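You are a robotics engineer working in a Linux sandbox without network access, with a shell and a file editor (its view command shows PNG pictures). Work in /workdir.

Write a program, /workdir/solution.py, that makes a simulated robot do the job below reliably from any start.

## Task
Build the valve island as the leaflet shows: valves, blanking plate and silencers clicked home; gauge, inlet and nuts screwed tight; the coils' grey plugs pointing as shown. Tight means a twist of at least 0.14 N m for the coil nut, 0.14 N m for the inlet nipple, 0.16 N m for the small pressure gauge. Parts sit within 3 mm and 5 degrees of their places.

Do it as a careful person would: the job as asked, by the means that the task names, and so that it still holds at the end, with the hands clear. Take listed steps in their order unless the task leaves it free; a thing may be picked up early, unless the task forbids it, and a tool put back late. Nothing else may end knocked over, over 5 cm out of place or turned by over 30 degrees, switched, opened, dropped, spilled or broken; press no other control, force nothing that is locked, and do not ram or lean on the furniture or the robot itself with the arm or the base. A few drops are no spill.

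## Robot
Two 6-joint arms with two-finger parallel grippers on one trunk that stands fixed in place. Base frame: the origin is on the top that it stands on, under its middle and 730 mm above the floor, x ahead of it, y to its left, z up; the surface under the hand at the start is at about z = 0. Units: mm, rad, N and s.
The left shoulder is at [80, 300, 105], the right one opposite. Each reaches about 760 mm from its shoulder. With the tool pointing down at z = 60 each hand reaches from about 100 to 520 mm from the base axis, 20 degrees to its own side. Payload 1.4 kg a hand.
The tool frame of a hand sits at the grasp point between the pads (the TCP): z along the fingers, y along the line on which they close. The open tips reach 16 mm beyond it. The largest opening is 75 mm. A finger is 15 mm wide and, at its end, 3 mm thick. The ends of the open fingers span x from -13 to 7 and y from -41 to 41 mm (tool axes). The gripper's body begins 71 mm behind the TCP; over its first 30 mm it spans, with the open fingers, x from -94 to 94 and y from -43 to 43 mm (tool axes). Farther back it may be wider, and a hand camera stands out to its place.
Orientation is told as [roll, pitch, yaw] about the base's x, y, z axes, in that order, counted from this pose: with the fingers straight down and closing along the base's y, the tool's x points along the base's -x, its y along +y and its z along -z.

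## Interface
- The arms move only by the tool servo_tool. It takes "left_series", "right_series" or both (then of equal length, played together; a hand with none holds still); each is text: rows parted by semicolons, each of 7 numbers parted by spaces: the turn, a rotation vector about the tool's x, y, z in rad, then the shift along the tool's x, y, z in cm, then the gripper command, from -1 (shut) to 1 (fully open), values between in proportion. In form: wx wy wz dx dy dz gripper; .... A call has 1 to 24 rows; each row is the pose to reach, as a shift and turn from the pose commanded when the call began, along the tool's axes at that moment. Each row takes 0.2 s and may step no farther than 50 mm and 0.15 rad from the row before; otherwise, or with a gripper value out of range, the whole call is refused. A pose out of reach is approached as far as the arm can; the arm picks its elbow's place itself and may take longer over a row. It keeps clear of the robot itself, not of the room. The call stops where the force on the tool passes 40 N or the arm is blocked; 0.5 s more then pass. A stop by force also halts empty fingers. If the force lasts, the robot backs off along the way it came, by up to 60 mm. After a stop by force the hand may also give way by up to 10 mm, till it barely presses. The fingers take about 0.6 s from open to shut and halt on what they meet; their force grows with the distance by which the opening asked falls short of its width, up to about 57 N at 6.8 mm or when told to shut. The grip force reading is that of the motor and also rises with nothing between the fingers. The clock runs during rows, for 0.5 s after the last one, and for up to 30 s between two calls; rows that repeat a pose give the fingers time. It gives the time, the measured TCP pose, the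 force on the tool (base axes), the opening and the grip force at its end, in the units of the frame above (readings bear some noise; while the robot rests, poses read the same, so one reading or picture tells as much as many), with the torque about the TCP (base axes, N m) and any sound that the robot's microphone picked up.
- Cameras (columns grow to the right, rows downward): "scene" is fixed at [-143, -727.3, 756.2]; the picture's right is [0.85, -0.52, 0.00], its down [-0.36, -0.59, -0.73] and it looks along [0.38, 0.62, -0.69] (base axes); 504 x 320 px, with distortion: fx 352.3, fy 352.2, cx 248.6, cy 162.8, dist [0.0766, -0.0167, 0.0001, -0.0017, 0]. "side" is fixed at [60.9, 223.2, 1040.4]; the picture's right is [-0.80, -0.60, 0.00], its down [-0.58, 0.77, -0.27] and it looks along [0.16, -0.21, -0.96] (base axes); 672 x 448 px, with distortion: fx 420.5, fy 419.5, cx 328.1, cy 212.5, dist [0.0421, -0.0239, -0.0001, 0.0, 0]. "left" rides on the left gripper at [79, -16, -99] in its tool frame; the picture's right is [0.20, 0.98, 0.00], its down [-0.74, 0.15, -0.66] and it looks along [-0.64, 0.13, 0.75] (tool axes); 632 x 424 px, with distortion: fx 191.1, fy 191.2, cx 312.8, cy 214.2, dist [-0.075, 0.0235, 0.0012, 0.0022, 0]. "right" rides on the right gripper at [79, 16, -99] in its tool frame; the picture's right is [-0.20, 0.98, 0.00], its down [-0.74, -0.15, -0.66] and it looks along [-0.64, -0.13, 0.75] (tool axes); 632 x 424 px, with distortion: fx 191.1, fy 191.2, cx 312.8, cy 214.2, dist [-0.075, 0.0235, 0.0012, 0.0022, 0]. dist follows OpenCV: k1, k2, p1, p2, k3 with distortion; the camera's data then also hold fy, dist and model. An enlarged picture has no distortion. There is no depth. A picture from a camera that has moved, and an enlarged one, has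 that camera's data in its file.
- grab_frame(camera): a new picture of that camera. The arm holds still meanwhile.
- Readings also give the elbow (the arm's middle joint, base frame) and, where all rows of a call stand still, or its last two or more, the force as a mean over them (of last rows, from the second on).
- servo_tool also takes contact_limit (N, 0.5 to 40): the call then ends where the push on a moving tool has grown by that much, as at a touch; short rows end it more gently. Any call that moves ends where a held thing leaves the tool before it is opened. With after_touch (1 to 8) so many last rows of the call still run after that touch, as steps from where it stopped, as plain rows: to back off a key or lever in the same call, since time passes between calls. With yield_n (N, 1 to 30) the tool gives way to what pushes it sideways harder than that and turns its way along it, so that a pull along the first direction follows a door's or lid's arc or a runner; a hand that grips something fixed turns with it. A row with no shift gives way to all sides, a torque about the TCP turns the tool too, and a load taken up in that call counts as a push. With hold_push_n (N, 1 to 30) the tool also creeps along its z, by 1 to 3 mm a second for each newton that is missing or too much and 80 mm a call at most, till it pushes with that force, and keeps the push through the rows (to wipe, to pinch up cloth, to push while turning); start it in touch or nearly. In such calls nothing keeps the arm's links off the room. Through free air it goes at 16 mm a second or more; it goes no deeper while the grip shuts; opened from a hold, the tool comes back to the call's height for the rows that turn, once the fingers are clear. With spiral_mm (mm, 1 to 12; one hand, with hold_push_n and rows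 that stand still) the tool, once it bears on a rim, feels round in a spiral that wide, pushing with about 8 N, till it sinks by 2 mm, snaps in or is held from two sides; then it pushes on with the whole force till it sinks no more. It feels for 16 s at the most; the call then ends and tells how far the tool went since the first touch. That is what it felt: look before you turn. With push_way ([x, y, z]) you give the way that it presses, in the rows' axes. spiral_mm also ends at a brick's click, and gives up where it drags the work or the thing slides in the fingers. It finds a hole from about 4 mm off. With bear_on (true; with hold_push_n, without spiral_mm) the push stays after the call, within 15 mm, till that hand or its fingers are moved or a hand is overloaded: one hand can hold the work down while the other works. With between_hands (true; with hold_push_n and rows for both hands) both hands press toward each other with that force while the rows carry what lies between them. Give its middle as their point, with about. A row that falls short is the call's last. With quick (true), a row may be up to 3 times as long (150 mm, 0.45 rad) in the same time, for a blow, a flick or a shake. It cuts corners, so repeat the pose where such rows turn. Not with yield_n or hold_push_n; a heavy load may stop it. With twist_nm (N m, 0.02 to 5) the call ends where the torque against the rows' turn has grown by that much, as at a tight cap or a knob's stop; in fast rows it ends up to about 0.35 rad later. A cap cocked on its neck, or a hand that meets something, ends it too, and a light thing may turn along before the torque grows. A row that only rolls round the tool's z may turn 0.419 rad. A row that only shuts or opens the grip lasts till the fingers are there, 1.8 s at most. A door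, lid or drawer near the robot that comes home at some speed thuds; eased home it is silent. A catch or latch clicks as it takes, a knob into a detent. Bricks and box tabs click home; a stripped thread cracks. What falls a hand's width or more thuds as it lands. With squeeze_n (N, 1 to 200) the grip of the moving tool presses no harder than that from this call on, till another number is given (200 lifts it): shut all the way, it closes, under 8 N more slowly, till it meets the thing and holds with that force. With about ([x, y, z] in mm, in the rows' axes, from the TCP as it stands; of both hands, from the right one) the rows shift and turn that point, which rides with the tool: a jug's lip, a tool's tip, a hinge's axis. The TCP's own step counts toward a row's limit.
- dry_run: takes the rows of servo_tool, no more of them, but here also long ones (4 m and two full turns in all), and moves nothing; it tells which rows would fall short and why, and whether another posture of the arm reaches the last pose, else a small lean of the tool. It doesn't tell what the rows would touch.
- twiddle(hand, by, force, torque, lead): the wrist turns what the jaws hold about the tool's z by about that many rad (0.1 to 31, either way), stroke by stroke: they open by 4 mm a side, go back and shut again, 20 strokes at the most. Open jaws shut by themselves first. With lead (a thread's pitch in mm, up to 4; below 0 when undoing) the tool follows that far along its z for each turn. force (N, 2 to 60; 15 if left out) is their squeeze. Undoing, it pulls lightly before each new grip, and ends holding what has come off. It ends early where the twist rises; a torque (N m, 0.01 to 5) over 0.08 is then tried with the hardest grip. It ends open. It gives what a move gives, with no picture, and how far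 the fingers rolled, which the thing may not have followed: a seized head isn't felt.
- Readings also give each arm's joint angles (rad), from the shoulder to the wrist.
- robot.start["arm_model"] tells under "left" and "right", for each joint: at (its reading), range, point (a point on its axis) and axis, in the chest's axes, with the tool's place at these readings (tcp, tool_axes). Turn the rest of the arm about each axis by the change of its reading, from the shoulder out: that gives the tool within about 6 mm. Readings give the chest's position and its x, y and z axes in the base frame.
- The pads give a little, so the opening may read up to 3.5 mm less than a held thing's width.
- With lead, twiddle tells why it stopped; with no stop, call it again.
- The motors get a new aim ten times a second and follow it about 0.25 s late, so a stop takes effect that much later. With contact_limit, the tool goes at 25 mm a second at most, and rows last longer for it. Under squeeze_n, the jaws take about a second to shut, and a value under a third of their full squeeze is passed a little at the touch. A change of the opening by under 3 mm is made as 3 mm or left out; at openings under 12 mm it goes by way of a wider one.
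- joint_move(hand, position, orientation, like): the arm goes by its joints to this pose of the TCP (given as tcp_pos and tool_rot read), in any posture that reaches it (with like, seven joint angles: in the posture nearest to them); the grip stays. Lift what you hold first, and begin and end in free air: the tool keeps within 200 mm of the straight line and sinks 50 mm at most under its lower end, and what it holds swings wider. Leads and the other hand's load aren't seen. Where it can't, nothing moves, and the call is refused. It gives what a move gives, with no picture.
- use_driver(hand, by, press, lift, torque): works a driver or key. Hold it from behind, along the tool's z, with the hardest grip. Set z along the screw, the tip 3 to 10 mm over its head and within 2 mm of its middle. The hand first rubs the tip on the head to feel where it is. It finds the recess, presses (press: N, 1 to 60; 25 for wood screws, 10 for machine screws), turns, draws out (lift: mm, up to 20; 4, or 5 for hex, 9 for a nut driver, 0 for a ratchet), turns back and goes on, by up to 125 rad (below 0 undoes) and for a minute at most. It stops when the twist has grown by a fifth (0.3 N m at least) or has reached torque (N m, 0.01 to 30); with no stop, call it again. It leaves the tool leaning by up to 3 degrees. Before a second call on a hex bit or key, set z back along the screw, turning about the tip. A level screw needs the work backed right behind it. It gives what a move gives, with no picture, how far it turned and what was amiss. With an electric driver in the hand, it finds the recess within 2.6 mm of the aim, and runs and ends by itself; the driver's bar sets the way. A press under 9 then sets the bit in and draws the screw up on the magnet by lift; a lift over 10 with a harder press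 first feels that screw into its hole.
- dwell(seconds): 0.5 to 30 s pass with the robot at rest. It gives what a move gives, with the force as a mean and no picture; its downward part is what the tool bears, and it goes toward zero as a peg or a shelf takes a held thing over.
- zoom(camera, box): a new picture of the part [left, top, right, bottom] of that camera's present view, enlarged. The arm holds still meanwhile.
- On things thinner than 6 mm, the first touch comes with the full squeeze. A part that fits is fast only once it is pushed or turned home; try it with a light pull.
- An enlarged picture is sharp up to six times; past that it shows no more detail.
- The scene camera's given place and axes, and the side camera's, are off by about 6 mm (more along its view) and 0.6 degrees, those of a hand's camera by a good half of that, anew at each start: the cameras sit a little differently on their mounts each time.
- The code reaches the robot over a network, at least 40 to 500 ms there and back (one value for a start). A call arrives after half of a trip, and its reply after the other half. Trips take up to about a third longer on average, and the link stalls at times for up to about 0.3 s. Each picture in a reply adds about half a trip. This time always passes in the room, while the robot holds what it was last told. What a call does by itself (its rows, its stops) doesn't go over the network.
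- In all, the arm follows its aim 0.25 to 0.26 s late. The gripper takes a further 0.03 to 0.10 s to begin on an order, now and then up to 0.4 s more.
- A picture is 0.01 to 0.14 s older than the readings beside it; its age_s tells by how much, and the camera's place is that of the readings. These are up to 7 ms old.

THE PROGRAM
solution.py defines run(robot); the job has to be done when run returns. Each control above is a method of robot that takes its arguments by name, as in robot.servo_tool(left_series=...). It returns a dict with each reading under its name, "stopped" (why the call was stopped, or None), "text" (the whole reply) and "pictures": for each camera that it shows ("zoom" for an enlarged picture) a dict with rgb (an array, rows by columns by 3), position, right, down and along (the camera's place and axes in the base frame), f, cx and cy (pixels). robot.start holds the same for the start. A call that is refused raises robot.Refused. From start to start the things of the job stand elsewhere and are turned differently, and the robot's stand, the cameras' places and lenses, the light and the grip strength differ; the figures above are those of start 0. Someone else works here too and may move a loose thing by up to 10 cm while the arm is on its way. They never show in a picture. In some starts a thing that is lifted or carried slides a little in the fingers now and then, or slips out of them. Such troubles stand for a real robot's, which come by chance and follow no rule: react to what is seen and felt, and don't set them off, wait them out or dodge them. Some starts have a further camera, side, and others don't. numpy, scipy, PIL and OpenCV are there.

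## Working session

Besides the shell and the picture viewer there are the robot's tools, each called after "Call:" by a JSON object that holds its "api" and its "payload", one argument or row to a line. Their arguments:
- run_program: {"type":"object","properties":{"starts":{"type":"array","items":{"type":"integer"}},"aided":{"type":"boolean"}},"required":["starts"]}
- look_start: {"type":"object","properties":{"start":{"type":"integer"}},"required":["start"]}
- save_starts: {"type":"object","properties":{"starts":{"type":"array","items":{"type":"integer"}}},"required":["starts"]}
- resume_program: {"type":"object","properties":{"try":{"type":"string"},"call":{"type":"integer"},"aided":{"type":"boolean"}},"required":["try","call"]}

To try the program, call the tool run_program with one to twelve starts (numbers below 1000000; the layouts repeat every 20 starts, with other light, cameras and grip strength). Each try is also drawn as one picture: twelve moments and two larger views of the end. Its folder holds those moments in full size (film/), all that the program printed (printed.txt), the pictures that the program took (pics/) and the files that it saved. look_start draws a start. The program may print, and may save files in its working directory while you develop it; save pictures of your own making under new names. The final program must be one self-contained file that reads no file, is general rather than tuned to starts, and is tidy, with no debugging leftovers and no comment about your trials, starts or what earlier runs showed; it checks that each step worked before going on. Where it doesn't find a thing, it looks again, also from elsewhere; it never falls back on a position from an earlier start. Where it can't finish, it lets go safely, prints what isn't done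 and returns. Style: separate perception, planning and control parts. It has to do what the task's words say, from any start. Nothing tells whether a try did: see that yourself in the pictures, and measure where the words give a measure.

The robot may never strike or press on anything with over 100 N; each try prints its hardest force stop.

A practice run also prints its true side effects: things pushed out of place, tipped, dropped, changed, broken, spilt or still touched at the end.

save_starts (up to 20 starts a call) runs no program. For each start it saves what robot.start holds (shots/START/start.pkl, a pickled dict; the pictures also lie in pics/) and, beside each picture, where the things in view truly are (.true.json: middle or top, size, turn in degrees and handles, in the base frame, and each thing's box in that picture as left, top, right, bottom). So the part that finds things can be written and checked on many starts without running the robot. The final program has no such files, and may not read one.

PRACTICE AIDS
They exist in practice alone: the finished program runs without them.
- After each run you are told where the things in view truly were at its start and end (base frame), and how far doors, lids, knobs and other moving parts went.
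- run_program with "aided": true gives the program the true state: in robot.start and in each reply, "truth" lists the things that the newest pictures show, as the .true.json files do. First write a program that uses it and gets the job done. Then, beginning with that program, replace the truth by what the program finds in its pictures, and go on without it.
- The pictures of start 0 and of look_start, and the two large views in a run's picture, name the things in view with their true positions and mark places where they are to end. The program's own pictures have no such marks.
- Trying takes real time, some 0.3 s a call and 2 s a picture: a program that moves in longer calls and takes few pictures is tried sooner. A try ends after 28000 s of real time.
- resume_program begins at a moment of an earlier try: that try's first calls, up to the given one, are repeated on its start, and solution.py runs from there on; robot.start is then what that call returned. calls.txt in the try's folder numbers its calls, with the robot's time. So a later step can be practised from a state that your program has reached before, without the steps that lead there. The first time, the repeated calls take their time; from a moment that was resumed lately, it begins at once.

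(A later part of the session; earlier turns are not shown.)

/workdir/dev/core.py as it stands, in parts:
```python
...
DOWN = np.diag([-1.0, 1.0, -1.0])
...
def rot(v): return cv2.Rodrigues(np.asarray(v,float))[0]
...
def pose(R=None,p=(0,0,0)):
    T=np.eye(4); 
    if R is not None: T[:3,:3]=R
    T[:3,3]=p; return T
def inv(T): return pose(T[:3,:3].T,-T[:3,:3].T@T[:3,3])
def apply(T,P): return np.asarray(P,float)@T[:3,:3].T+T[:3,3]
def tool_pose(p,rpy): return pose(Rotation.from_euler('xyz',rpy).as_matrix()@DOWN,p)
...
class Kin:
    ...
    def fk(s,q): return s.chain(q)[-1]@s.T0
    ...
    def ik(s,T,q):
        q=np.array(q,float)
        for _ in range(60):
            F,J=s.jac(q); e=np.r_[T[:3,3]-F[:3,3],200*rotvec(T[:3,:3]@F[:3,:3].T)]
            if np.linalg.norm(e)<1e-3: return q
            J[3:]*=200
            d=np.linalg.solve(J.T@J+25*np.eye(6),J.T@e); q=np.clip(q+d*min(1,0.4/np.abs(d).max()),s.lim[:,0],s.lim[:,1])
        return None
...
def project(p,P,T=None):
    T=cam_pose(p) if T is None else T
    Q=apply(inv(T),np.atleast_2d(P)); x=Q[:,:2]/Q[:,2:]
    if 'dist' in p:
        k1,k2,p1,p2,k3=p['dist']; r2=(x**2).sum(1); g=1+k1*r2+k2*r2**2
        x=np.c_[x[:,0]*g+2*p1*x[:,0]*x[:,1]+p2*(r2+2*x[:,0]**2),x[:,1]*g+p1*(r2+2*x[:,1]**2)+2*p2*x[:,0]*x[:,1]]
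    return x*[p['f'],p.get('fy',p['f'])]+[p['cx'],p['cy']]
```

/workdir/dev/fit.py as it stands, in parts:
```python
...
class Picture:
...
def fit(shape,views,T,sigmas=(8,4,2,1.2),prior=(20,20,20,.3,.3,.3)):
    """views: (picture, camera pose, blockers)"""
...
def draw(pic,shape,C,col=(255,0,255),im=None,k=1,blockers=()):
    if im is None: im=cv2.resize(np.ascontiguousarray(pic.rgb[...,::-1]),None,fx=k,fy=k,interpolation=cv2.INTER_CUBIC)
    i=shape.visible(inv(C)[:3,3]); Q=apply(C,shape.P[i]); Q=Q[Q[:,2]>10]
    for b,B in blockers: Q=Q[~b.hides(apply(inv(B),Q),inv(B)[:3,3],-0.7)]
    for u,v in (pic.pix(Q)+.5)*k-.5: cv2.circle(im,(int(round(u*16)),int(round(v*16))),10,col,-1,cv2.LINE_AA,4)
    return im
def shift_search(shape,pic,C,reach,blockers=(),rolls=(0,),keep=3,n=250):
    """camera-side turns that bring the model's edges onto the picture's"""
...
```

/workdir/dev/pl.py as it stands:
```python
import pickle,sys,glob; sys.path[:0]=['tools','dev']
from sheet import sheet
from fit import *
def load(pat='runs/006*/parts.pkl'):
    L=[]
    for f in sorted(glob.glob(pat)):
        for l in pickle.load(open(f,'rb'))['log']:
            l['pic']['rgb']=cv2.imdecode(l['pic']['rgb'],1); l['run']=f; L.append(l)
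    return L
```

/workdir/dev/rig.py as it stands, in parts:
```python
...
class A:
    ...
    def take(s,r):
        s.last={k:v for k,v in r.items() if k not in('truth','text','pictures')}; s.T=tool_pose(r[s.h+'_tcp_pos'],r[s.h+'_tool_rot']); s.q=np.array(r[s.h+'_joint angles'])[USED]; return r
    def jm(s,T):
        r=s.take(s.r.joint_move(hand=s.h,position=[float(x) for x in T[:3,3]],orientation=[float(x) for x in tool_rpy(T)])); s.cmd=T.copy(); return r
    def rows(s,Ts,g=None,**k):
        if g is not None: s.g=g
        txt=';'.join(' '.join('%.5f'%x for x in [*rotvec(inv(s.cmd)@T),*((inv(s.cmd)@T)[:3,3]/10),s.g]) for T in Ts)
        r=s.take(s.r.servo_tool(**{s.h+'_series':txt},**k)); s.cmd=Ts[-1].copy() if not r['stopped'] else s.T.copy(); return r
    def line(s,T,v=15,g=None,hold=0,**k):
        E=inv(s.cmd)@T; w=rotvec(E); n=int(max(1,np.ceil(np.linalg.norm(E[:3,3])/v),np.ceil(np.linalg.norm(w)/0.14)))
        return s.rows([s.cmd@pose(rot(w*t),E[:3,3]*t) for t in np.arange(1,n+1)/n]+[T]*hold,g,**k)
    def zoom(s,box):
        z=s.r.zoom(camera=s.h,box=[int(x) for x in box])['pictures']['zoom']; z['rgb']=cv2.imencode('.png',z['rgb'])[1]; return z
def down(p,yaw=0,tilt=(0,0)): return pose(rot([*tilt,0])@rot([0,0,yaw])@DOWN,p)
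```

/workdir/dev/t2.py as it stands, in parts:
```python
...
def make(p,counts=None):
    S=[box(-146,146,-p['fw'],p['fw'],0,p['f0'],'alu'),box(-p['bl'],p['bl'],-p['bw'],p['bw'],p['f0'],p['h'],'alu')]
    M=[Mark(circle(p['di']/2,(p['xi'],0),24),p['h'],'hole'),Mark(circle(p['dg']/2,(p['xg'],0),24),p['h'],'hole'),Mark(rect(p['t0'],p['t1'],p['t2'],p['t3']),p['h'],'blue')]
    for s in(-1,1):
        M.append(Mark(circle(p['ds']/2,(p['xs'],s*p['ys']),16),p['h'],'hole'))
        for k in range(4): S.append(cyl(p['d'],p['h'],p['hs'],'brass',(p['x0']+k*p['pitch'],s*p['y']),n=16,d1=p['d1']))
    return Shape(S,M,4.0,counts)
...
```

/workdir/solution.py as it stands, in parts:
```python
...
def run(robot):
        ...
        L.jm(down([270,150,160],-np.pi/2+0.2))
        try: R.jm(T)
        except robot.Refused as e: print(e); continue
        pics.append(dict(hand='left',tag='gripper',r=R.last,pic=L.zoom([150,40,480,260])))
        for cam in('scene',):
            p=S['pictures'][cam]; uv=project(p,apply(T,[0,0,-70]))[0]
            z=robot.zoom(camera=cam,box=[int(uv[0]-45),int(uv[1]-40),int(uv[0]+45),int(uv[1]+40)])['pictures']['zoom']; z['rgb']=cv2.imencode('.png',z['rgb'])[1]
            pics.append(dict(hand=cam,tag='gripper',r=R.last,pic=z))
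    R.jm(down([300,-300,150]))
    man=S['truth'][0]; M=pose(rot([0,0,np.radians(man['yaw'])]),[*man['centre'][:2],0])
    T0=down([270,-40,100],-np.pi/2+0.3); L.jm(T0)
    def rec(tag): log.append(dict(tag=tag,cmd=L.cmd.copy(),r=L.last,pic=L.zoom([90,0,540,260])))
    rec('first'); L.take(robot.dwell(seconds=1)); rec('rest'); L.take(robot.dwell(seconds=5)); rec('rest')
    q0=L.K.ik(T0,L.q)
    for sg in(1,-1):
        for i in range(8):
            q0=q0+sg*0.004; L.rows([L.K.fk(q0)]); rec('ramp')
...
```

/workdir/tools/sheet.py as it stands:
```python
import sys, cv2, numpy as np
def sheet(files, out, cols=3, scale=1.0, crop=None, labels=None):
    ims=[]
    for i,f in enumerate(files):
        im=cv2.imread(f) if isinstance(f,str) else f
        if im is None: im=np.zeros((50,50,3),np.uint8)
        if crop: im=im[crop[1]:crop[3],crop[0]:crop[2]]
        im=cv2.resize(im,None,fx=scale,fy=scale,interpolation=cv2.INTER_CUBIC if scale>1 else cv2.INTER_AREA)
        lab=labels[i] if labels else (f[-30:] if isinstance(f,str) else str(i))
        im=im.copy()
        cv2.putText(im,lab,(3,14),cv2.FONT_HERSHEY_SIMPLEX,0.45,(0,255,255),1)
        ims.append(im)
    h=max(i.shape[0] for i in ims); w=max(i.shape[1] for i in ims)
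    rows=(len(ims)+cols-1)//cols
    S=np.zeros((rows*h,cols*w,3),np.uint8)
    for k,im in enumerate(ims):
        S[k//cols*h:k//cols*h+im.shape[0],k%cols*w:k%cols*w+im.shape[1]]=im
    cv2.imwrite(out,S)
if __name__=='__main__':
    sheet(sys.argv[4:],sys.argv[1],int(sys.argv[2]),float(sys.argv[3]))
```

View /workdir/v/a.png

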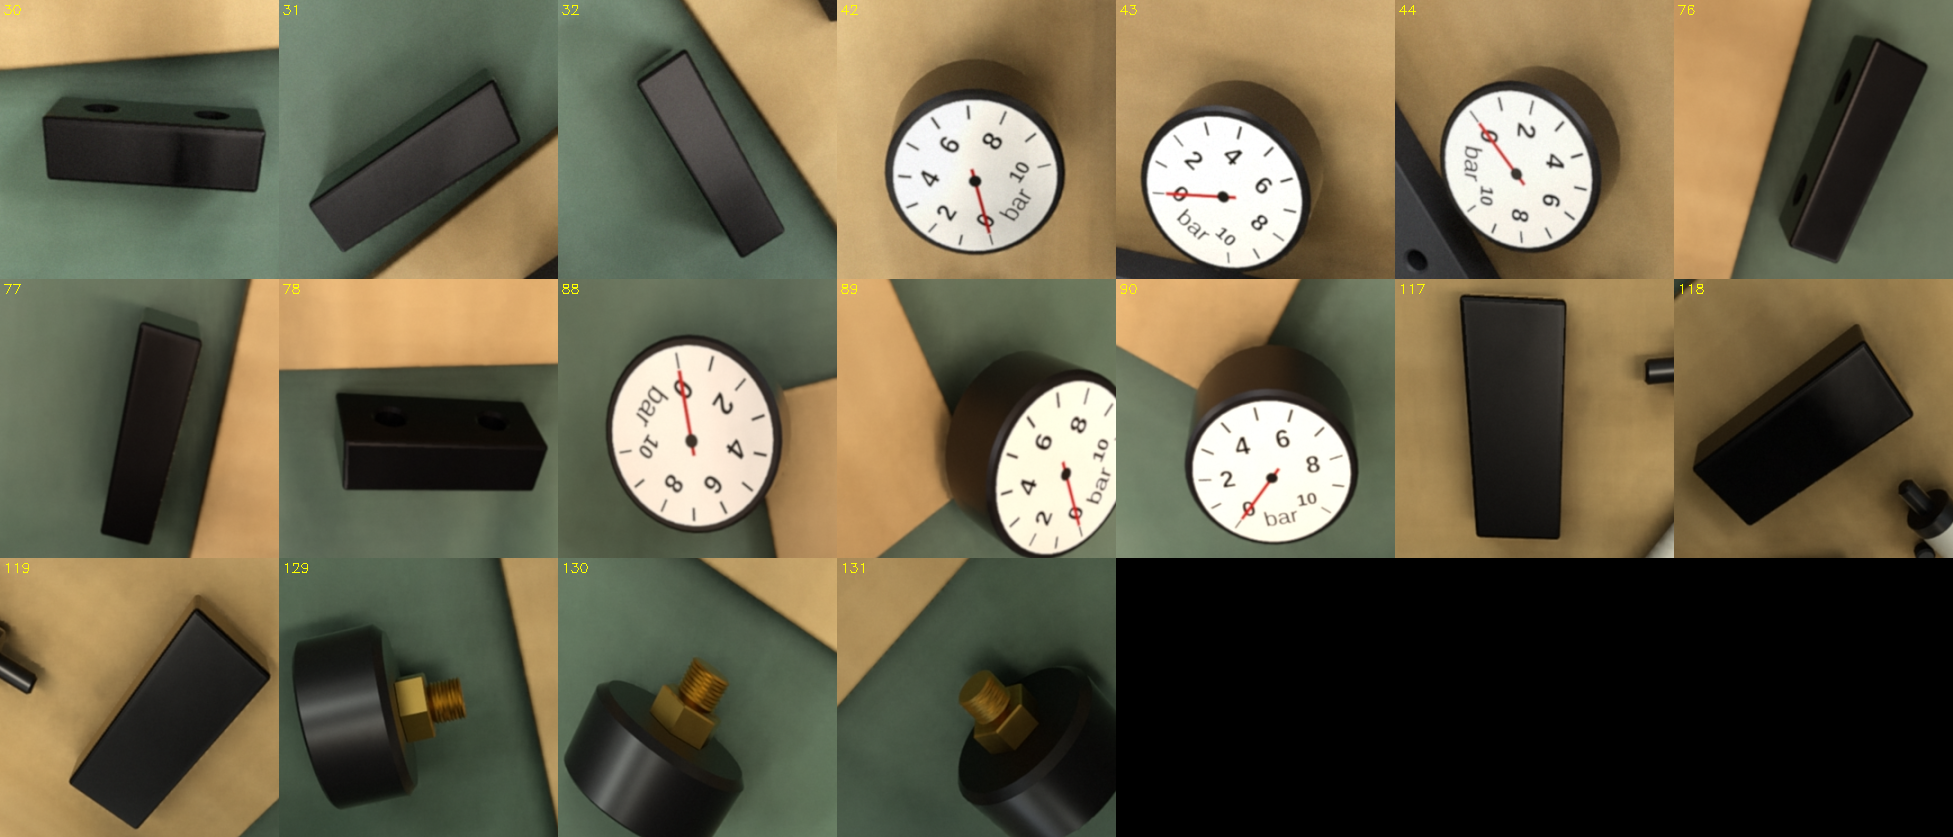

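View /workdir/v/c.png

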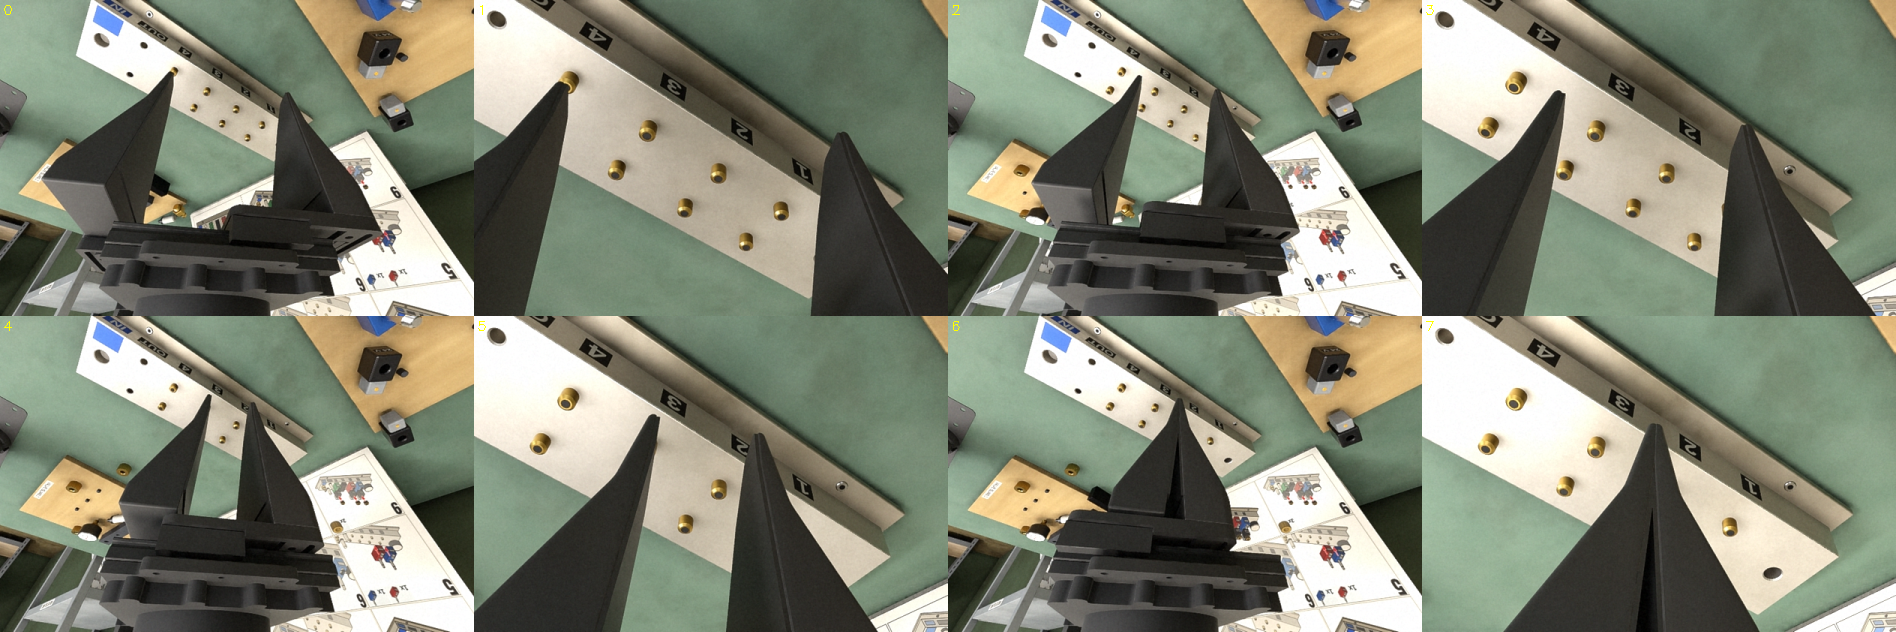

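```bash
cd /workdir; ls runs/007*/pics | grep zoom.png | tr '\n' ' '; python3 - <<'E'
import sys,glob; sys.path[:0]=['tools','dev']
from sheet import *
F=sorted(glob.glob('runs/007*/pics/*zoom.png'))
sheet(F[:12],'v/a.png',6,1,crop=(160,60,470,370),labels=[f[-12:-9] for f in F])
sheet(F[12:],'v/c.png',3,1)
E
python3 - <<'E'
s=open('/workdir/solution.py').read()
a=s.index("    # coils"); b=s.index("    R.jm(down([300,-300,150]))")
s=s[:a]+s[b:]
open('/workdir/solution.py','w').write(s)
E
```

```text
002_zoom.png 004_zoom.png 006_zoom.png 009_zoom.png 011_zoom.png 014_zoom.png 016_zoom.png 018_zoom.png 021_zoom.png 023_zoom.png 025_zoom.png 028_zoom.png 032_zoom.png 033_zoom.png 037_zoom.png 038_zoom.png 044_zoom.png 045_zoom.png 
```

View /workdir/v/a.png

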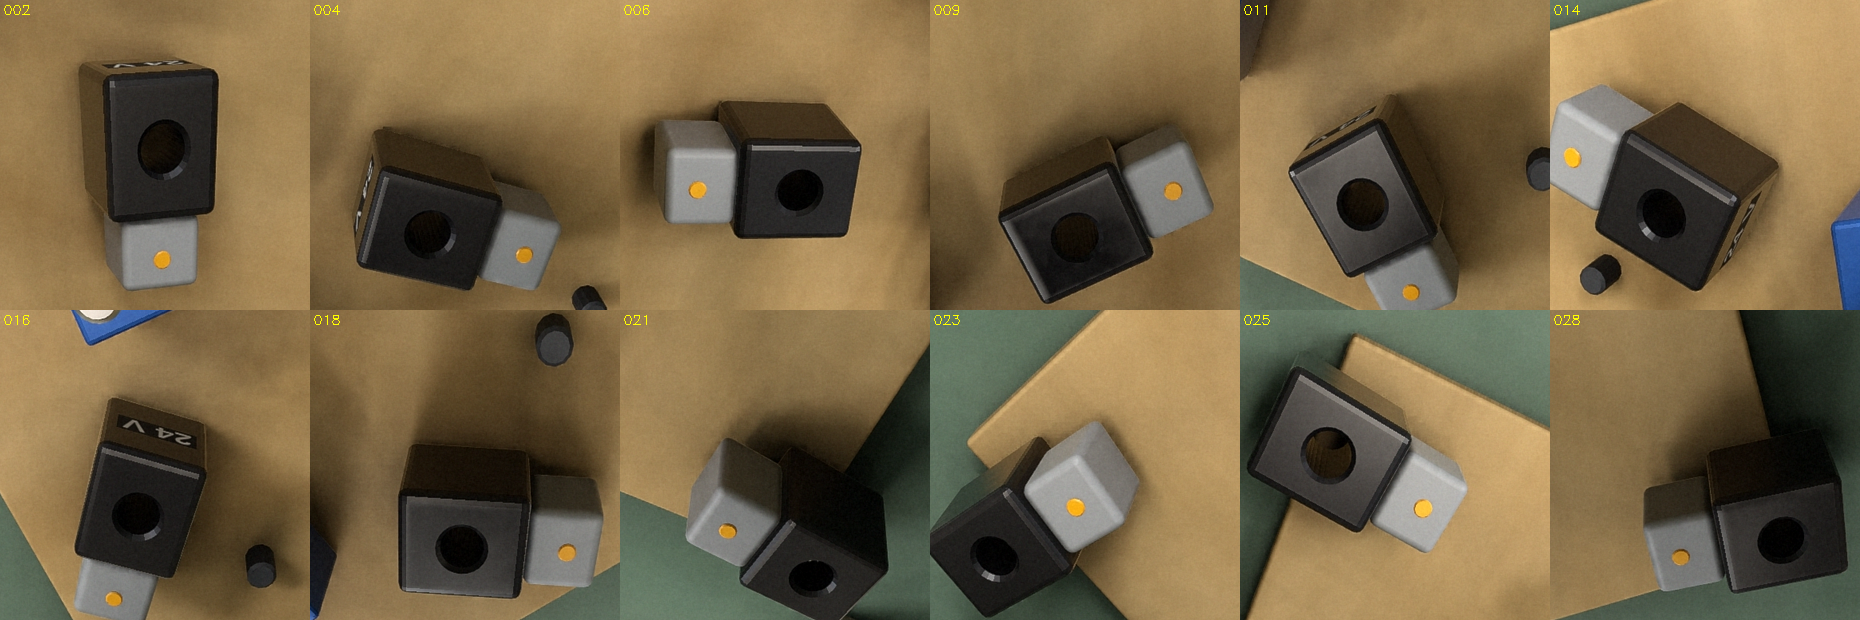

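View /workdir/v/c.png

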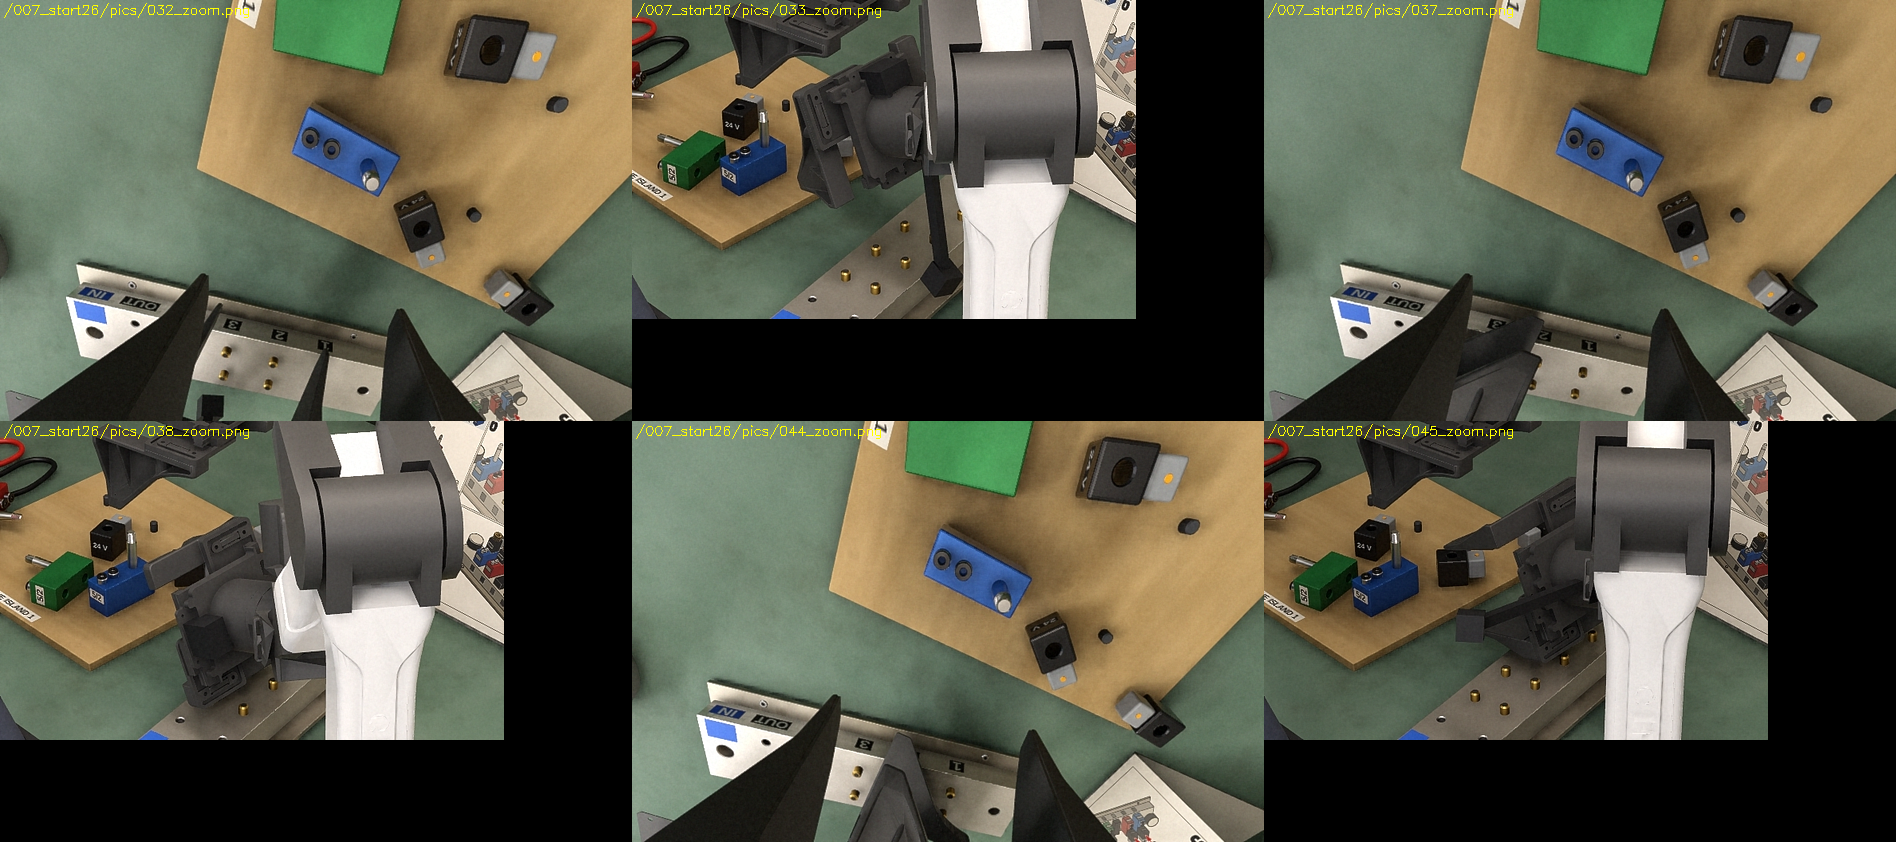

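```bash
cd /workdir; sed -i "s/^par=.*/par=dict(fw=49.8,f0=8.6,bl=141.8,bw=33.7,h=33.6,di=14,xi=123.8,dg=10.15,xg=-121.7,t0=112.2,t1=136.1,t2=-32,t3=-14.3,ds=6.25,xs=88.1,ys=21,d=7,d1=7.9,hs=40,x0=-75.15,pitch=42.05,y=15)/" dev/t2.py
cat > solution.py <<'E'
import sys; sys.path[:0]=['/workdir/dev','/workdir/tools']
from rig import *
from fit import *
import t2
def run(robot):
    S=robot.start; L,R=A(robot,'left'),A(robot,'right'); rng=np.random.default_rng(1); log=[]; pics=[]
    R.jm(down([300,-300,150]))
    for roll in(0,np.pi/2,-np.pi/2):
        T=pose(rot([0,0,0.9])@rot([0,-1.25,0])@rot([0,0,roll])@DOWN,[330,0,330])
        R.jm(T)
        for g in(1,-0.4):
            R.rows([T,T],g)
            p=S['pictures']['scene']; uv=project(p,apply(T,[0,0,-70]))[0]
            z=robot.zoom(camera='scene',box=[int(uv[0]-55),int(uv[1]-55),int(uv[0]+55),int(uv[1]+55)])['pictures']['zoom']; z['rgb']=cv2.imencode('.png',z['rgb'])[1]
            pics.append(dict(hand='scene',tag='gripper',r=R.last,pic=z))
    pickle.dump(dict(log=pics,start=S),open('parts.pkl','wb'))
    R.rows([T],1)
    man=S['truth'][0]; M=pose(rot([0,0,np.radians(man['yaw'])]),[*man['centre'][:2],0])
    L=R
    T0=down([320,-60,100],np.pi/2-0.3); L.jm(T0)
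    def rec(tag): log.append(dict(tag=tag,cmd=L.cmd.copy(),r=L.last,pic=L.zoom([90,0,540,260])))
    rec('first'); L.take(robot.dwell(seconds=1)); rec('rest'); L.take(robot.dwell(seconds=5)); rec('rest')
    q0=L.K.ik(T0,L.q)
    for sg in(1,-1):
        for i in range(8):
            q0=q0+sg*0.004; L.rows([L.K.fk(q0)]); rec('ramp')
    for i in range(20):
        q=q0+rng.normal(0,0.015,6); amp=np.array([.006,.016,.015,.011,.011,.009])
        if i%2: L.rows([L.K.fk(q+amp*a) for a in(1,1,-.85,-.85,.7,.7,-.55,-.55,.4,.4,-.25,-.25,0)]); rec('dither')
        else: L.rows([L.K.fk(q)]); rec('step')
    pickle.dump(dict(log=log,start=S),open('fine.pkl','wb'))
    yaw=np.radians(man['yaw'])+np.pi
    G=down(apply(M,[-12,0,33]),yaw); U=G.copy(); U[2,3]=80
    L.jm(U); sh=t2.make(t2.par)
    for z in(70,55,32):
        p=Picture(robot.zoom(camera='right',box=[90,0,540,260])['pictures']['zoom']); C=inv(p.T)@M
        C,sc,_=max([fit(sh,[(p,np.eye(4),[])],c,(8,5,3,2,1.2)) for c in shift_search(sh,p,C,0.14*p.f,rolls=(-.08,-.04,0,.04,.08))],key=lambda r:r[1])
        M=p.T@C; print(sc,M[:3,3]); cv2.imwrite('m%d.png'%z,draw(p,sh,C))
        L.line(M@down([-12,0,z],np.pi),8); print(L.last['right_contact_force'])
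    def show(t): print(t,{k:v for k,v in L.last.items() if k.startswith('right_') and k[6:9] in('tcp','con','fin','gri','mom') or k=='stopped'})
    L.rows([L.cmd]*2,-1); show('grip')
    for i in range(4): L.line(pose(None,[0,0,8])@L.cmd,4,hold=2); show('lift')
    print([t for t in robot.grab_frame(camera='scene')['truth'] if 'mani' in t['name']])
    L.line(pose(None,[0,80,0])@L.cmd@pose(rot([0,0,-0.6])),6,hold=2); show('carry')
    for i in range(4): L.line(pose(None,[0,0,-8])@L.cmd,4,hold=2); show('down')
    L.rows([L.cmd]*2,1); L.line(pose(None,[0,0,60])@L.cmd,10); show('up')
E
```

```text
(no output)
```

Call:
{"api": "run_program", "payload": {
  "starts": [19],
  "aided": true
}}

```text
start 19: the program ran to its end; ended at 110 s after 115 calls; force stops 0; side effects: none; picture: runs/008_start19/film.png
truly, at the start (base frame, mm): valve manifold middle [285.0, -107.0, 20.0], turned -125.0 degrees; solenoid coil middle [495.0, 139.0, 23.0], turned -77.0 degrees; solenoid coil middle [526.0, 305.0, 12.0], turned -55.0 degrees; solenoid coil middle [347.0, 273.0, 23.0], turned -171.0 degrees; blue valve middle [309.0, 94.0, 22.0], turned -104.0 degrees; coil nut middle [284.0, -387.0, 15.0], turned -170.0 degrees; red valve middle [277.0, 293.0, 22.0], turned -18.0 degrees; coil nut middle [268.0, -328.0, 15.0], turned 45.0 degrees; green valve middle [320.0, 215.0, 43.0], turned -90.0 degrees; coil nut middle [443.0, -538.0, 11.0], turned -40.0 degrees; blanking plate middle [474.0, -384.0, 17.0], turned -25.0 degrees; silencer middle [295.0, -500.0, 17.0], turned 88.0 degrees; silencer middle [349.0, -353.0, 17.0], turned -118.0 degrees; inlet nipple middle [390.0, -338.0, 19.0], turned -145.0 degrees; small pressure gauge middle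 [488.0, -474.0, 27.0], turned 167.0 degrees; valve board middle [365.0, 215.0, 10.0], turned -90.0 degrees
truly, at the end (base frame, mm): valve manifold middle [284.0, -107.0, 20.0], turned -125.0 degrees; solenoid coil middle [495.0, 139.0, 23.0], turned -77.0 degrees; solenoid coil middle [526.0, 305.0, 12.0], turned -55.0 degrees; solenoid coil middle [347.0, 273.0, 23.0], turned -171.0 degrees; blue valve middle [309.0, 94.0, 22.0], turned -104.0 degrees; coil nut middle [284.0, -387.0, 15.0], turned -170.0 degrees; red valve middle [277.0, 293.0, 22.0], turned -18.0 degrees; coil nut middle [268.0, -328.0, 15.0], turned 45.0 degrees; green valve middle [320.0, 215.0, 43.0], turned -90.0 degrees; coil nut middle [443.0, -538.0, 11.0], turned -40.0 degrees; blanking plate middle [474.0, -384.0, 17.0], turned -25.0 degrees; silencer middle [295.0, -500.0, 17.0], turned 88.0 degrees; silencer middle [349.0, -353.0, 17.0], turned -118.0 degrees; inlet nipple middle [390.0, -338.0, 19.0], turned -145.0 degrees; small pressure gauge middle [488.0, -474.0, 27.0], turned 167.0 degrees; valve board middle [365.0, 215.0, 10.0], turned -90.0 degrees
0.8347865153179386 [291.62060939 -98.14269674  -9.21046589]
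[1.2, 0.6, 1.5]
0.8105933302233812 [291.46586286 -97.7832283   -8.66691301]
[0.8, 0.5, 1.0]
0.7972196659700377 [291.29736712 -97.95658621  -9.0210261 ]
[2.4, -0.6, 16.4]
grip {'stopped': None, 'right_tcp_pos': [300.7, -90.8, 48.3], 'right_contact_force': [-0.3, -0.2, 12.6], 'right_moment': [-0.13, 0.09, 0.02], 'right_finger_gap': 0.0, 'right_grip_force': 39.0}
lift {'stopped': None, 'right_tcp_pos': [300.6, -90.7, 48.7], 'right_contact_force': [0.0, -1.7, 8.1], 'right_moment': [-0.01, 0.03, 0.01], 'right_finger_gap': 0.0, 'right_grip_force': 38.3}
lift {'stopped': None, 'right_tcp_pos': [300.4, -90.8, 49.1], 'right_contact_force': [-0.5, -2.9, 3.8], 'right_moment': [0.0, 0.01, -0.01], 'right_finger_gap': 0.0, 'right_grip_force': 38.7}
lift {'stopped': None, 'right_tcp_pos': [298.9, -92.4, 49.9], 'right_contact_force': [-1.2, -1.9, 0.1], 'right_moment': [0.02, -0.04, 0.0], 'right_finger_gap': 0.0, 'right_grip_force': 38.1}
lift {'stopped': None, 'right_tcp_pos': [298.6, -92.6, 55.0], 'right_contact_force': [-1.7, -1.2, -0.5], 'right_moment': [-0.01, 0.01, 0.06], 'right_finger_gap': 0.0, 'right_grip_force': 38.0}
[{'name': 'valve manifold', 'centre': [284.0, -107.0, 20.0], 'size': [292.0, 100.0, 40.0], 'yaw': -125.0, 'tilt': 0, 'foot_top_z': [0.0, 40.0]}]
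carry {'stopped': None, 'right_tcp_pos': [297.5, -10.5, 56.3], 'right_contact_force': [-0.7, -1.5, -0.7], 'right_moment': [0.0, 0.0, -0.02], 'right_finger_gap': 0.0, 'right_grip_force': 38.1}
down {'stopped': None, 'right_tcp_pos': [298.6, -9.3, 51.5], 'right_contact_force': [0.0, -0.4, 1.0], 'right_moment': [0.01, 0.03, -0.03], 'right_finger_gap': 0.0, 'right_grip_force': 38.3}
down {'stopped': None, 'right_tcp_pos': [298.9, -8.7, 50.3], 'right_contact_force': [-0.3, 2.2, 6.2], 'right_moment': [-0.06, 0.03, -0.01], 'right_finger_gap': 0.0, 'right_grip_force': 38.7}
down {'stopped': None, 'right_tcp_pos': [298.9, -8.8, 49.9], 'right_contact_force': [0.6, 2.6, 10.5], 'right_moment': [-0.08, 0.05, 0.01], 'right_finger_gap': 0.0, 'right_grip_force': 38.7}
down {'stopped': None, 'right_tcp_pos': [299.2, -9.1, 49.5], 'right_contact_force': [0.5, 1.0, 13.5], 'right_moment': [-0.08, 0.04, -0.04], 'right_finger_gap': 0.0, 'right_grip_force': 38.3}
up {'stopped': None, 'right_tcp_pos': [298.8, -10.4, 84.1], 'right_contact_force': [-1.0, -0.9, -1.0], 'right_moment': [-0.02, -0.06, -0.04], 'right_finger_gap': 74.9, 'right_grip_force': 0.0}
```

```bash
cd /workdir; cat > dev/t4.py <<'E'
import sys; sys.path[:0]=['tools','dev']
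from pl import *
import t2
np.set_printoptions(precision=1,suppress=True,linewidth=220)
D=pickle.load(open('runs/008_start19/fine.pkl','rb')); S=D['start']; h='right'
K=Kin(S['arm_model'][h],np.array(S['chest position'])); sh=t2.make(t2.par)
man=S['truth'][0]; M=pose(rot([0,0,np.radians(man['yaw'])]),[*man['centre'][:2],0]); X0=None; rows=[];tau=[]
for l in D['log']:
    l['pic']['rgb']=cv2.imdecode(l['pic']['rgb'],1); p=Picture(l['pic']); r=l['r']; C=inv(p.T)@M
    if X0 is None:
        C,sc,_=max([fit(sh,[(p,np.eye(4),[])],c,(8,5,3,2,1.2)) for c in shift_search(sh,p,C,0.14*p.f,rolls=(-.08,-.04,0,.04,.08))],key=lambda r:r[1]); M=p.T@C
    C,sc,_=fit(sh,[(p,np.eye(4),[])],C,(4,2,1.2,1))
    q=np.array(r[h+'_joint angles'])[USED]; T=tool_pose(r[h+'_tcp_pos'],r[h+'_tool_rot'])
    if X0 is None: X0=inv(T)@p.T
    qc=K.ik(l['cmd'],q); Tc=p.T@inv(X0); Tv=M@inv(C)@inv(X0)
    F,J=K.jac(q); t=J.T@np.r_[np.array(r[h+'_contact_force'])/1000,r[h+'_moment']]; tau.append(np.r_[qc-q,t])
    print('%6s'%l['tag'],'q-qc',(q-qc)*1000,'T-cmd',T[:3,3]-l['cmd'][:3,3],'cam-T',Tc[:3,3]-T[:3,3],'vis-T',Tv[:3,3]-T[:3,3],'vis-cam',Tv[:3,3]-Tc[:3,3])
tau=np.array(tau)
print('kp',[np.polyfit(tau[:,i],-tau[:,6+i],1).round(2).tolist() for i in range(6)])
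L=load('runs/008*/parts.pkl')
ims=[]
for l in L:
    p=Picture(l['pic']); T=tool_pose(l['r']['right_tcp_pos'],l['r']['right_tool_rot']); ims.append(p.rgb[:,90:420,::-1])
sheet(ims,'v/a.png',3,1.9)
E
python3 dev/t4.py
```

```text
 first q-qc [ -3.9 -16.1  13.8  -6.4  -3.8   3. ] T-cmd [-0.6 -1.7  1.7] cam-T [-0. -0.  0.] vis-T [-0. -0.  0.] vis-cam [-0. -0.  0.]
  rest q-qc [ -3.9 -16.1  13.8  -6.4  -3.8   3. ] T-cmd [-0.7 -1.5  1.7] cam-T [ 0.1 -0.2  0. ] vis-T [ 0.1 -0.2  0. ] vis-cam [0. 0. 0.]
  rest q-qc [ -3.9 -14.1  11.8  -6.4  -3.8   3. ] T-cmd [-0.6 -1.2  1.8] cam-T [ 0.1 -0.1  0.1] vis-T [-0.  0. -0.] vis-cam [-0.1  0.2 -0.1]
  ramp q-qc [ -4.9 -14.1   7.8  -7.4  -5.8  -1. ] T-cmd [ 0.4 -0.3  2.5] cam-T [ 0.  -0.2  0. ] vis-T [-0.1  0.1 -0.1] vis-cam [-0.1  0.2 -0.1]
  ramp q-qc [-4.9 -6.1  0.8  0.6 -5.8 -2. ] T-cmd [-0.2 -0.8  1.5] cam-T [ 0.3 -0.3  0.2] vis-T [0.8 0.5 0.2] vis-cam [ 0.5  0.9 -0.1]
  ramp q-qc [-5.9 -7.1 -2.2 -1.4 -6.8 -2. ] T-cmd [1.1 0.2 2.3] cam-T [ 0.2 -0.1  0.2] vis-T [0.7 0.4 0.2] vis-cam [0.4 0.5 0. ]
  ramp q-qc [-4.9 -9.1 -2.2 -3.4 -5.8 -4. ] T-cmd [1.8 0.4 3.2] cam-T [-0.2 -0.1  0.1] vis-T [0.8 0.7 0.1] vis-cam [0.9 0.7 0. ]
  ramp q-qc [-2.9 -6.1 -3.2  1.6 -3.8 -5. ] T-cmd [ 0.9 -0.3  2.4] cam-T [-0.  -0.4 -0.1] vis-T [1.  1.  0.1] vis-cam [1.  1.4 0.2]
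  ramp q-qc [ -3.9 -10.1  -0.2  -4.4  -6.8  -5. ] T-cmd [1.2 0.7 3. ] cam-T [-0.2 -0.5 -0.3] vis-T [ 0.5  0.6 -0.3] vis-cam [ 0.7  1.1 -0. ]
  ramp q-qc [ -3.9 -12.1   1.8  -5.4  -6.8  -9. ] T-cmd [1.2 0.6 3. ] cam-T [-0.1 -0.1  0.2] vis-T [1.2 1.  0.4] vis-cam [1.3 1.1 0.2]
  ramp q-qc [ -4.9  -6.1  -1.2  -0.4  -7.8 -12. ] T-cmd [0.9 0.1 1.7] cam-T [ 0.1 -0.1  0.1] vis-T [1.6 1.2 0.5] vis-cam [1.5 1.3 0.3]
  ramp q-qc [-3.9 -2.1  2.8 -5.4 -3.8 -4. ] T-cmd [ 0.5 -0.4 -0.3] cam-T [ 0.1 -0.1 -0.1] vis-T [0.7 2.1 0.1] vis-cam [0.6 2.2 0.1]
  ramp q-qc [ 1.1 -0.1  6.8  0.6  0.2 -0. ] T-cmd [-1.5 -1.2 -1.7] cam-T [ 0.1 -0.1 -0.1] vis-T [0.7 2.  0.1] vis-cam [0.6 2.  0.1]
  ramp q-qc [ 0.1  3.9 -3.2  6.6  2.2  4. ] T-cmd [-0.4 -0.4 -0.8] cam-T [-0.3 -0.2  0.4] vis-T [-0.3  2.5  0.3] vis-cam [-0.   2.6 -0.1]
  ramp q-qc [2.1 7.9 0.8 8.6 1.2 6. ] T-cmd [-1.9 -1.1 -2.6] cam-T [-0. -0.  0.] vis-T [-0.4  2.4  0.2] vis-cam [-0.3  2.4  0.2]
  ramp q-qc [ 3.1 11.9 -0.2  9.6  7.2  8. ] T-cmd [-1.8 -1.2 -3.2] cam-T [ 0.  0. -0.] vis-T [-0.2  2.4 -0.2] vis-cam [-0.3  2.4 -0.1]
  ramp q-qc [ 3.1 14.9  1.8  6.6  4.2 11. ] T-cmd [-2.5 -0.9 -5.3] cam-T [ 0.1 -0.3  0.2] vis-T [-0.4  2.1 -0.1] vis-cam [-0.5  2.4 -0.3]
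  ramp q-qc [ 2.1 12.9  0.8  3.6  5.2  2. ] T-cmd [-0.9 -0.6 -4.5] cam-T [-0.4  0.1  0.2] vis-T [-0.8  2.  -0.2] vis-cam [-0.4  1.9 -0.4]
  ramp q-qc [ 3.1 15.9  4.8  3.6  2.2  3. ] T-cmd [-2.2 -1.5 -5.7] cam-T [ 0.1  0.1 -0.4] vis-T [-0.6  2.  -0.7] vis-cam [-0.7  1.9 -0.3]
  step q-qc [-2.1  3.6 -0.2  4.1 -4.4 -1.7] T-cmd [-0.7 -0.9 -1.6] cam-T [0.  0.1 0.1] vis-T [-1.   1.6  0.1] vis-cam [-1.   1.5  0. ]
dither q-qc [ 4.2  1.2 -5.7  4.2  1.8  3.8] T-cmd [-0.9  0.8  0.8] cam-T [-0.  -0.4 -0.2] vis-T [-0.1  1.3 -0.1] vis-cam [-0.1  1.7  0.1]
  step q-qc [ 5.2 12.4  7.  -0.4  1.6 10.4] T-cmd [-2.4 -0.3 -5.5] cam-T [-0.1  0.  -0. ] vis-T [-0.7  2.1 -0.4] vis-cam [-0.7  2.  -0.4]
dither q-qc [ 3.8  5.8  1.7 -2.3 -0.2  3.9] T-cmd [-0.8  1.1 -2.7] cam-T [-0.2 -0.3  0.2] vis-T [-1.2  1.6 -0.1] vis-cam [-1.   1.9 -0.4]
  step q-qc [ 6.8 18.3  2.4 -0.1  7.  11.7] T-cmd [-1.9  0.8 -6.3] cam-T [ 0.2 -0.4  0.3] vis-T [-1.5  1.5 -0.4] vis-cam [-1.7  1.8 -0.7]
dither q-qc [ 0.3  4.6 -1.6  5.9 -0.5  0. ] T-cmd [-1.  -0.8 -0.7] cam-T [ 0.  -0.1 -0.1] vis-T [-0.5  1.  -0.3] vis-cam [-0.5  1.1 -0.2]
  step q-qc [ 3.8  8.7 -4.7  5.9  2.6  8.2] T-cmd [-1.1  0.8 -1.8] cam-T [ 0.2 -0.2 -0.1] vis-T [-1.2  1.  -0.6] vis-cam [-1.4  1.2 -0.5]
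dither q-qc [ 0.2  2.1  3.3  0.1  1.7 -1.4] T-cmd [-0.9 -0.6 -1.2] cam-T [ 0.7 -0.6  0.2] vis-T [-0.3  0.4 -0.2] vis-cam [-1.   1.  -0.4]
  step q-qc [ -2.8 -10.4  -2.    5.8  -3.8   0.5] T-cmd [-0.3 -0.7  3.9] cam-T [ 0.1 -0.1  0.1] vis-T [ 0.1 -0.2  0. ] vis-cam [ 0.  -0.1 -0. ]
dither q-qc [-2.1  4.   3.1  0.9 -2.1  0.7] T-cmd [-0.8 -0.6 -1.8] cam-T [ 0.  -0.3  0.1] vis-T [-0.3  0.7 -0.2] vis-cam [-0.3  1.  -0.3]
  step q-qc [  5.3 -11.2   0.5   6.2  -6.8   3. ] T-cmd [-3.4  1.   3.3] cam-T [ 0.1 -0.2 -0. ] vis-T [-1.5  1.1 -0. ] vis-cam [-1.6  1.3 -0. ]
dither q-qc [-0.4  0.5 -1.5 -0.3 -1.2 -1.6] T-cmd [0.2 0.2 0.1] cam-T [ 0. -0. -0.] vis-T [-1.   1.3 -0.1] vis-cam [-1.   1.3 -0.1]
  step q-qc [-0.7  0.7 -8.   1.1  1.4  2.2] T-cmd [1.2 0.9 1.4] cam-T [ 0.3 -0.3 -0.1] vis-T [-0.5  1.5 -0.1] vis-cam [-0.8  1.9  0. ]
dither q-qc [-4.2 -0.4 -4.8  5.7 -0.3 -0.1] T-cmd [ 0.6 -1.2  1. ] cam-T [ 0.1 -0.1  0.1] vis-T [0.1 0.7 0. ] vis-cam [ 0.   0.7 -0.1]
  step q-qc [-5.1 -5.3  0.4  5.6 -6.5 -6. ] T-cmd [-0.7 -1.8  2. ] cam-T [ 0.2 -0.  -0.2] vis-T [ 0.4  0.1 -0.3] vis-cam [ 0.2  0.1 -0.1]
dither q-qc [ -0.    6.1 -10.8   5.5   0.4   1.7] T-cmd [0.8 0.6 0.3] cam-T [-0.   0.  -0.2] vis-T [-0.1  0.7 -0.3] vis-cam [-0.1  0.7 -0.1]
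  step q-qc [ 6.2  8.4  5.2  0.6  8.  -8. ] T-cmd [-0.9 -0.3 -3.9] cam-T [ 0.1 -0.3  0. ] vis-T [-1.   1.5 -0.4] vis-cam [-1.1  1.8 -0.4]
dither q-qc [ 1.  -0.1  0.5 -2.2 -0.7 -0.3] T-cmd [ 0.1  0.7 -0.2] cam-T [-0.  -0.2  0.1] vis-T [-0.2  1.4 -0.1] vis-cam [-0.2  1.6 -0.2]
  step q-qc [-8.2 10.6  5.1  5.4 -5.9 -9.8] T-cmd [ 0.1 -3.2 -4.6] cam-T [-0.   0.1 -0.1] vis-T [ 0.6  0.1 -0.5] vis-cam [ 0.7 -0.  -0.3]
dither q-qc [-1.4 -0.3 -7.5  0.5 -3.3 -0. ] T-cmd [1.2 0.9 0.9] cam-T [-0.1 -0.1  0.4] vis-T [-1.2  0.9  0.4] vis-cam [-1.1  0.9 -0.1]
kp [[12.99, 0.03], [8.92, -0.11], [20.61, -0.21], [10.81, -0.13], [-1.91, -0.0], [1.58, -0.01]]
```

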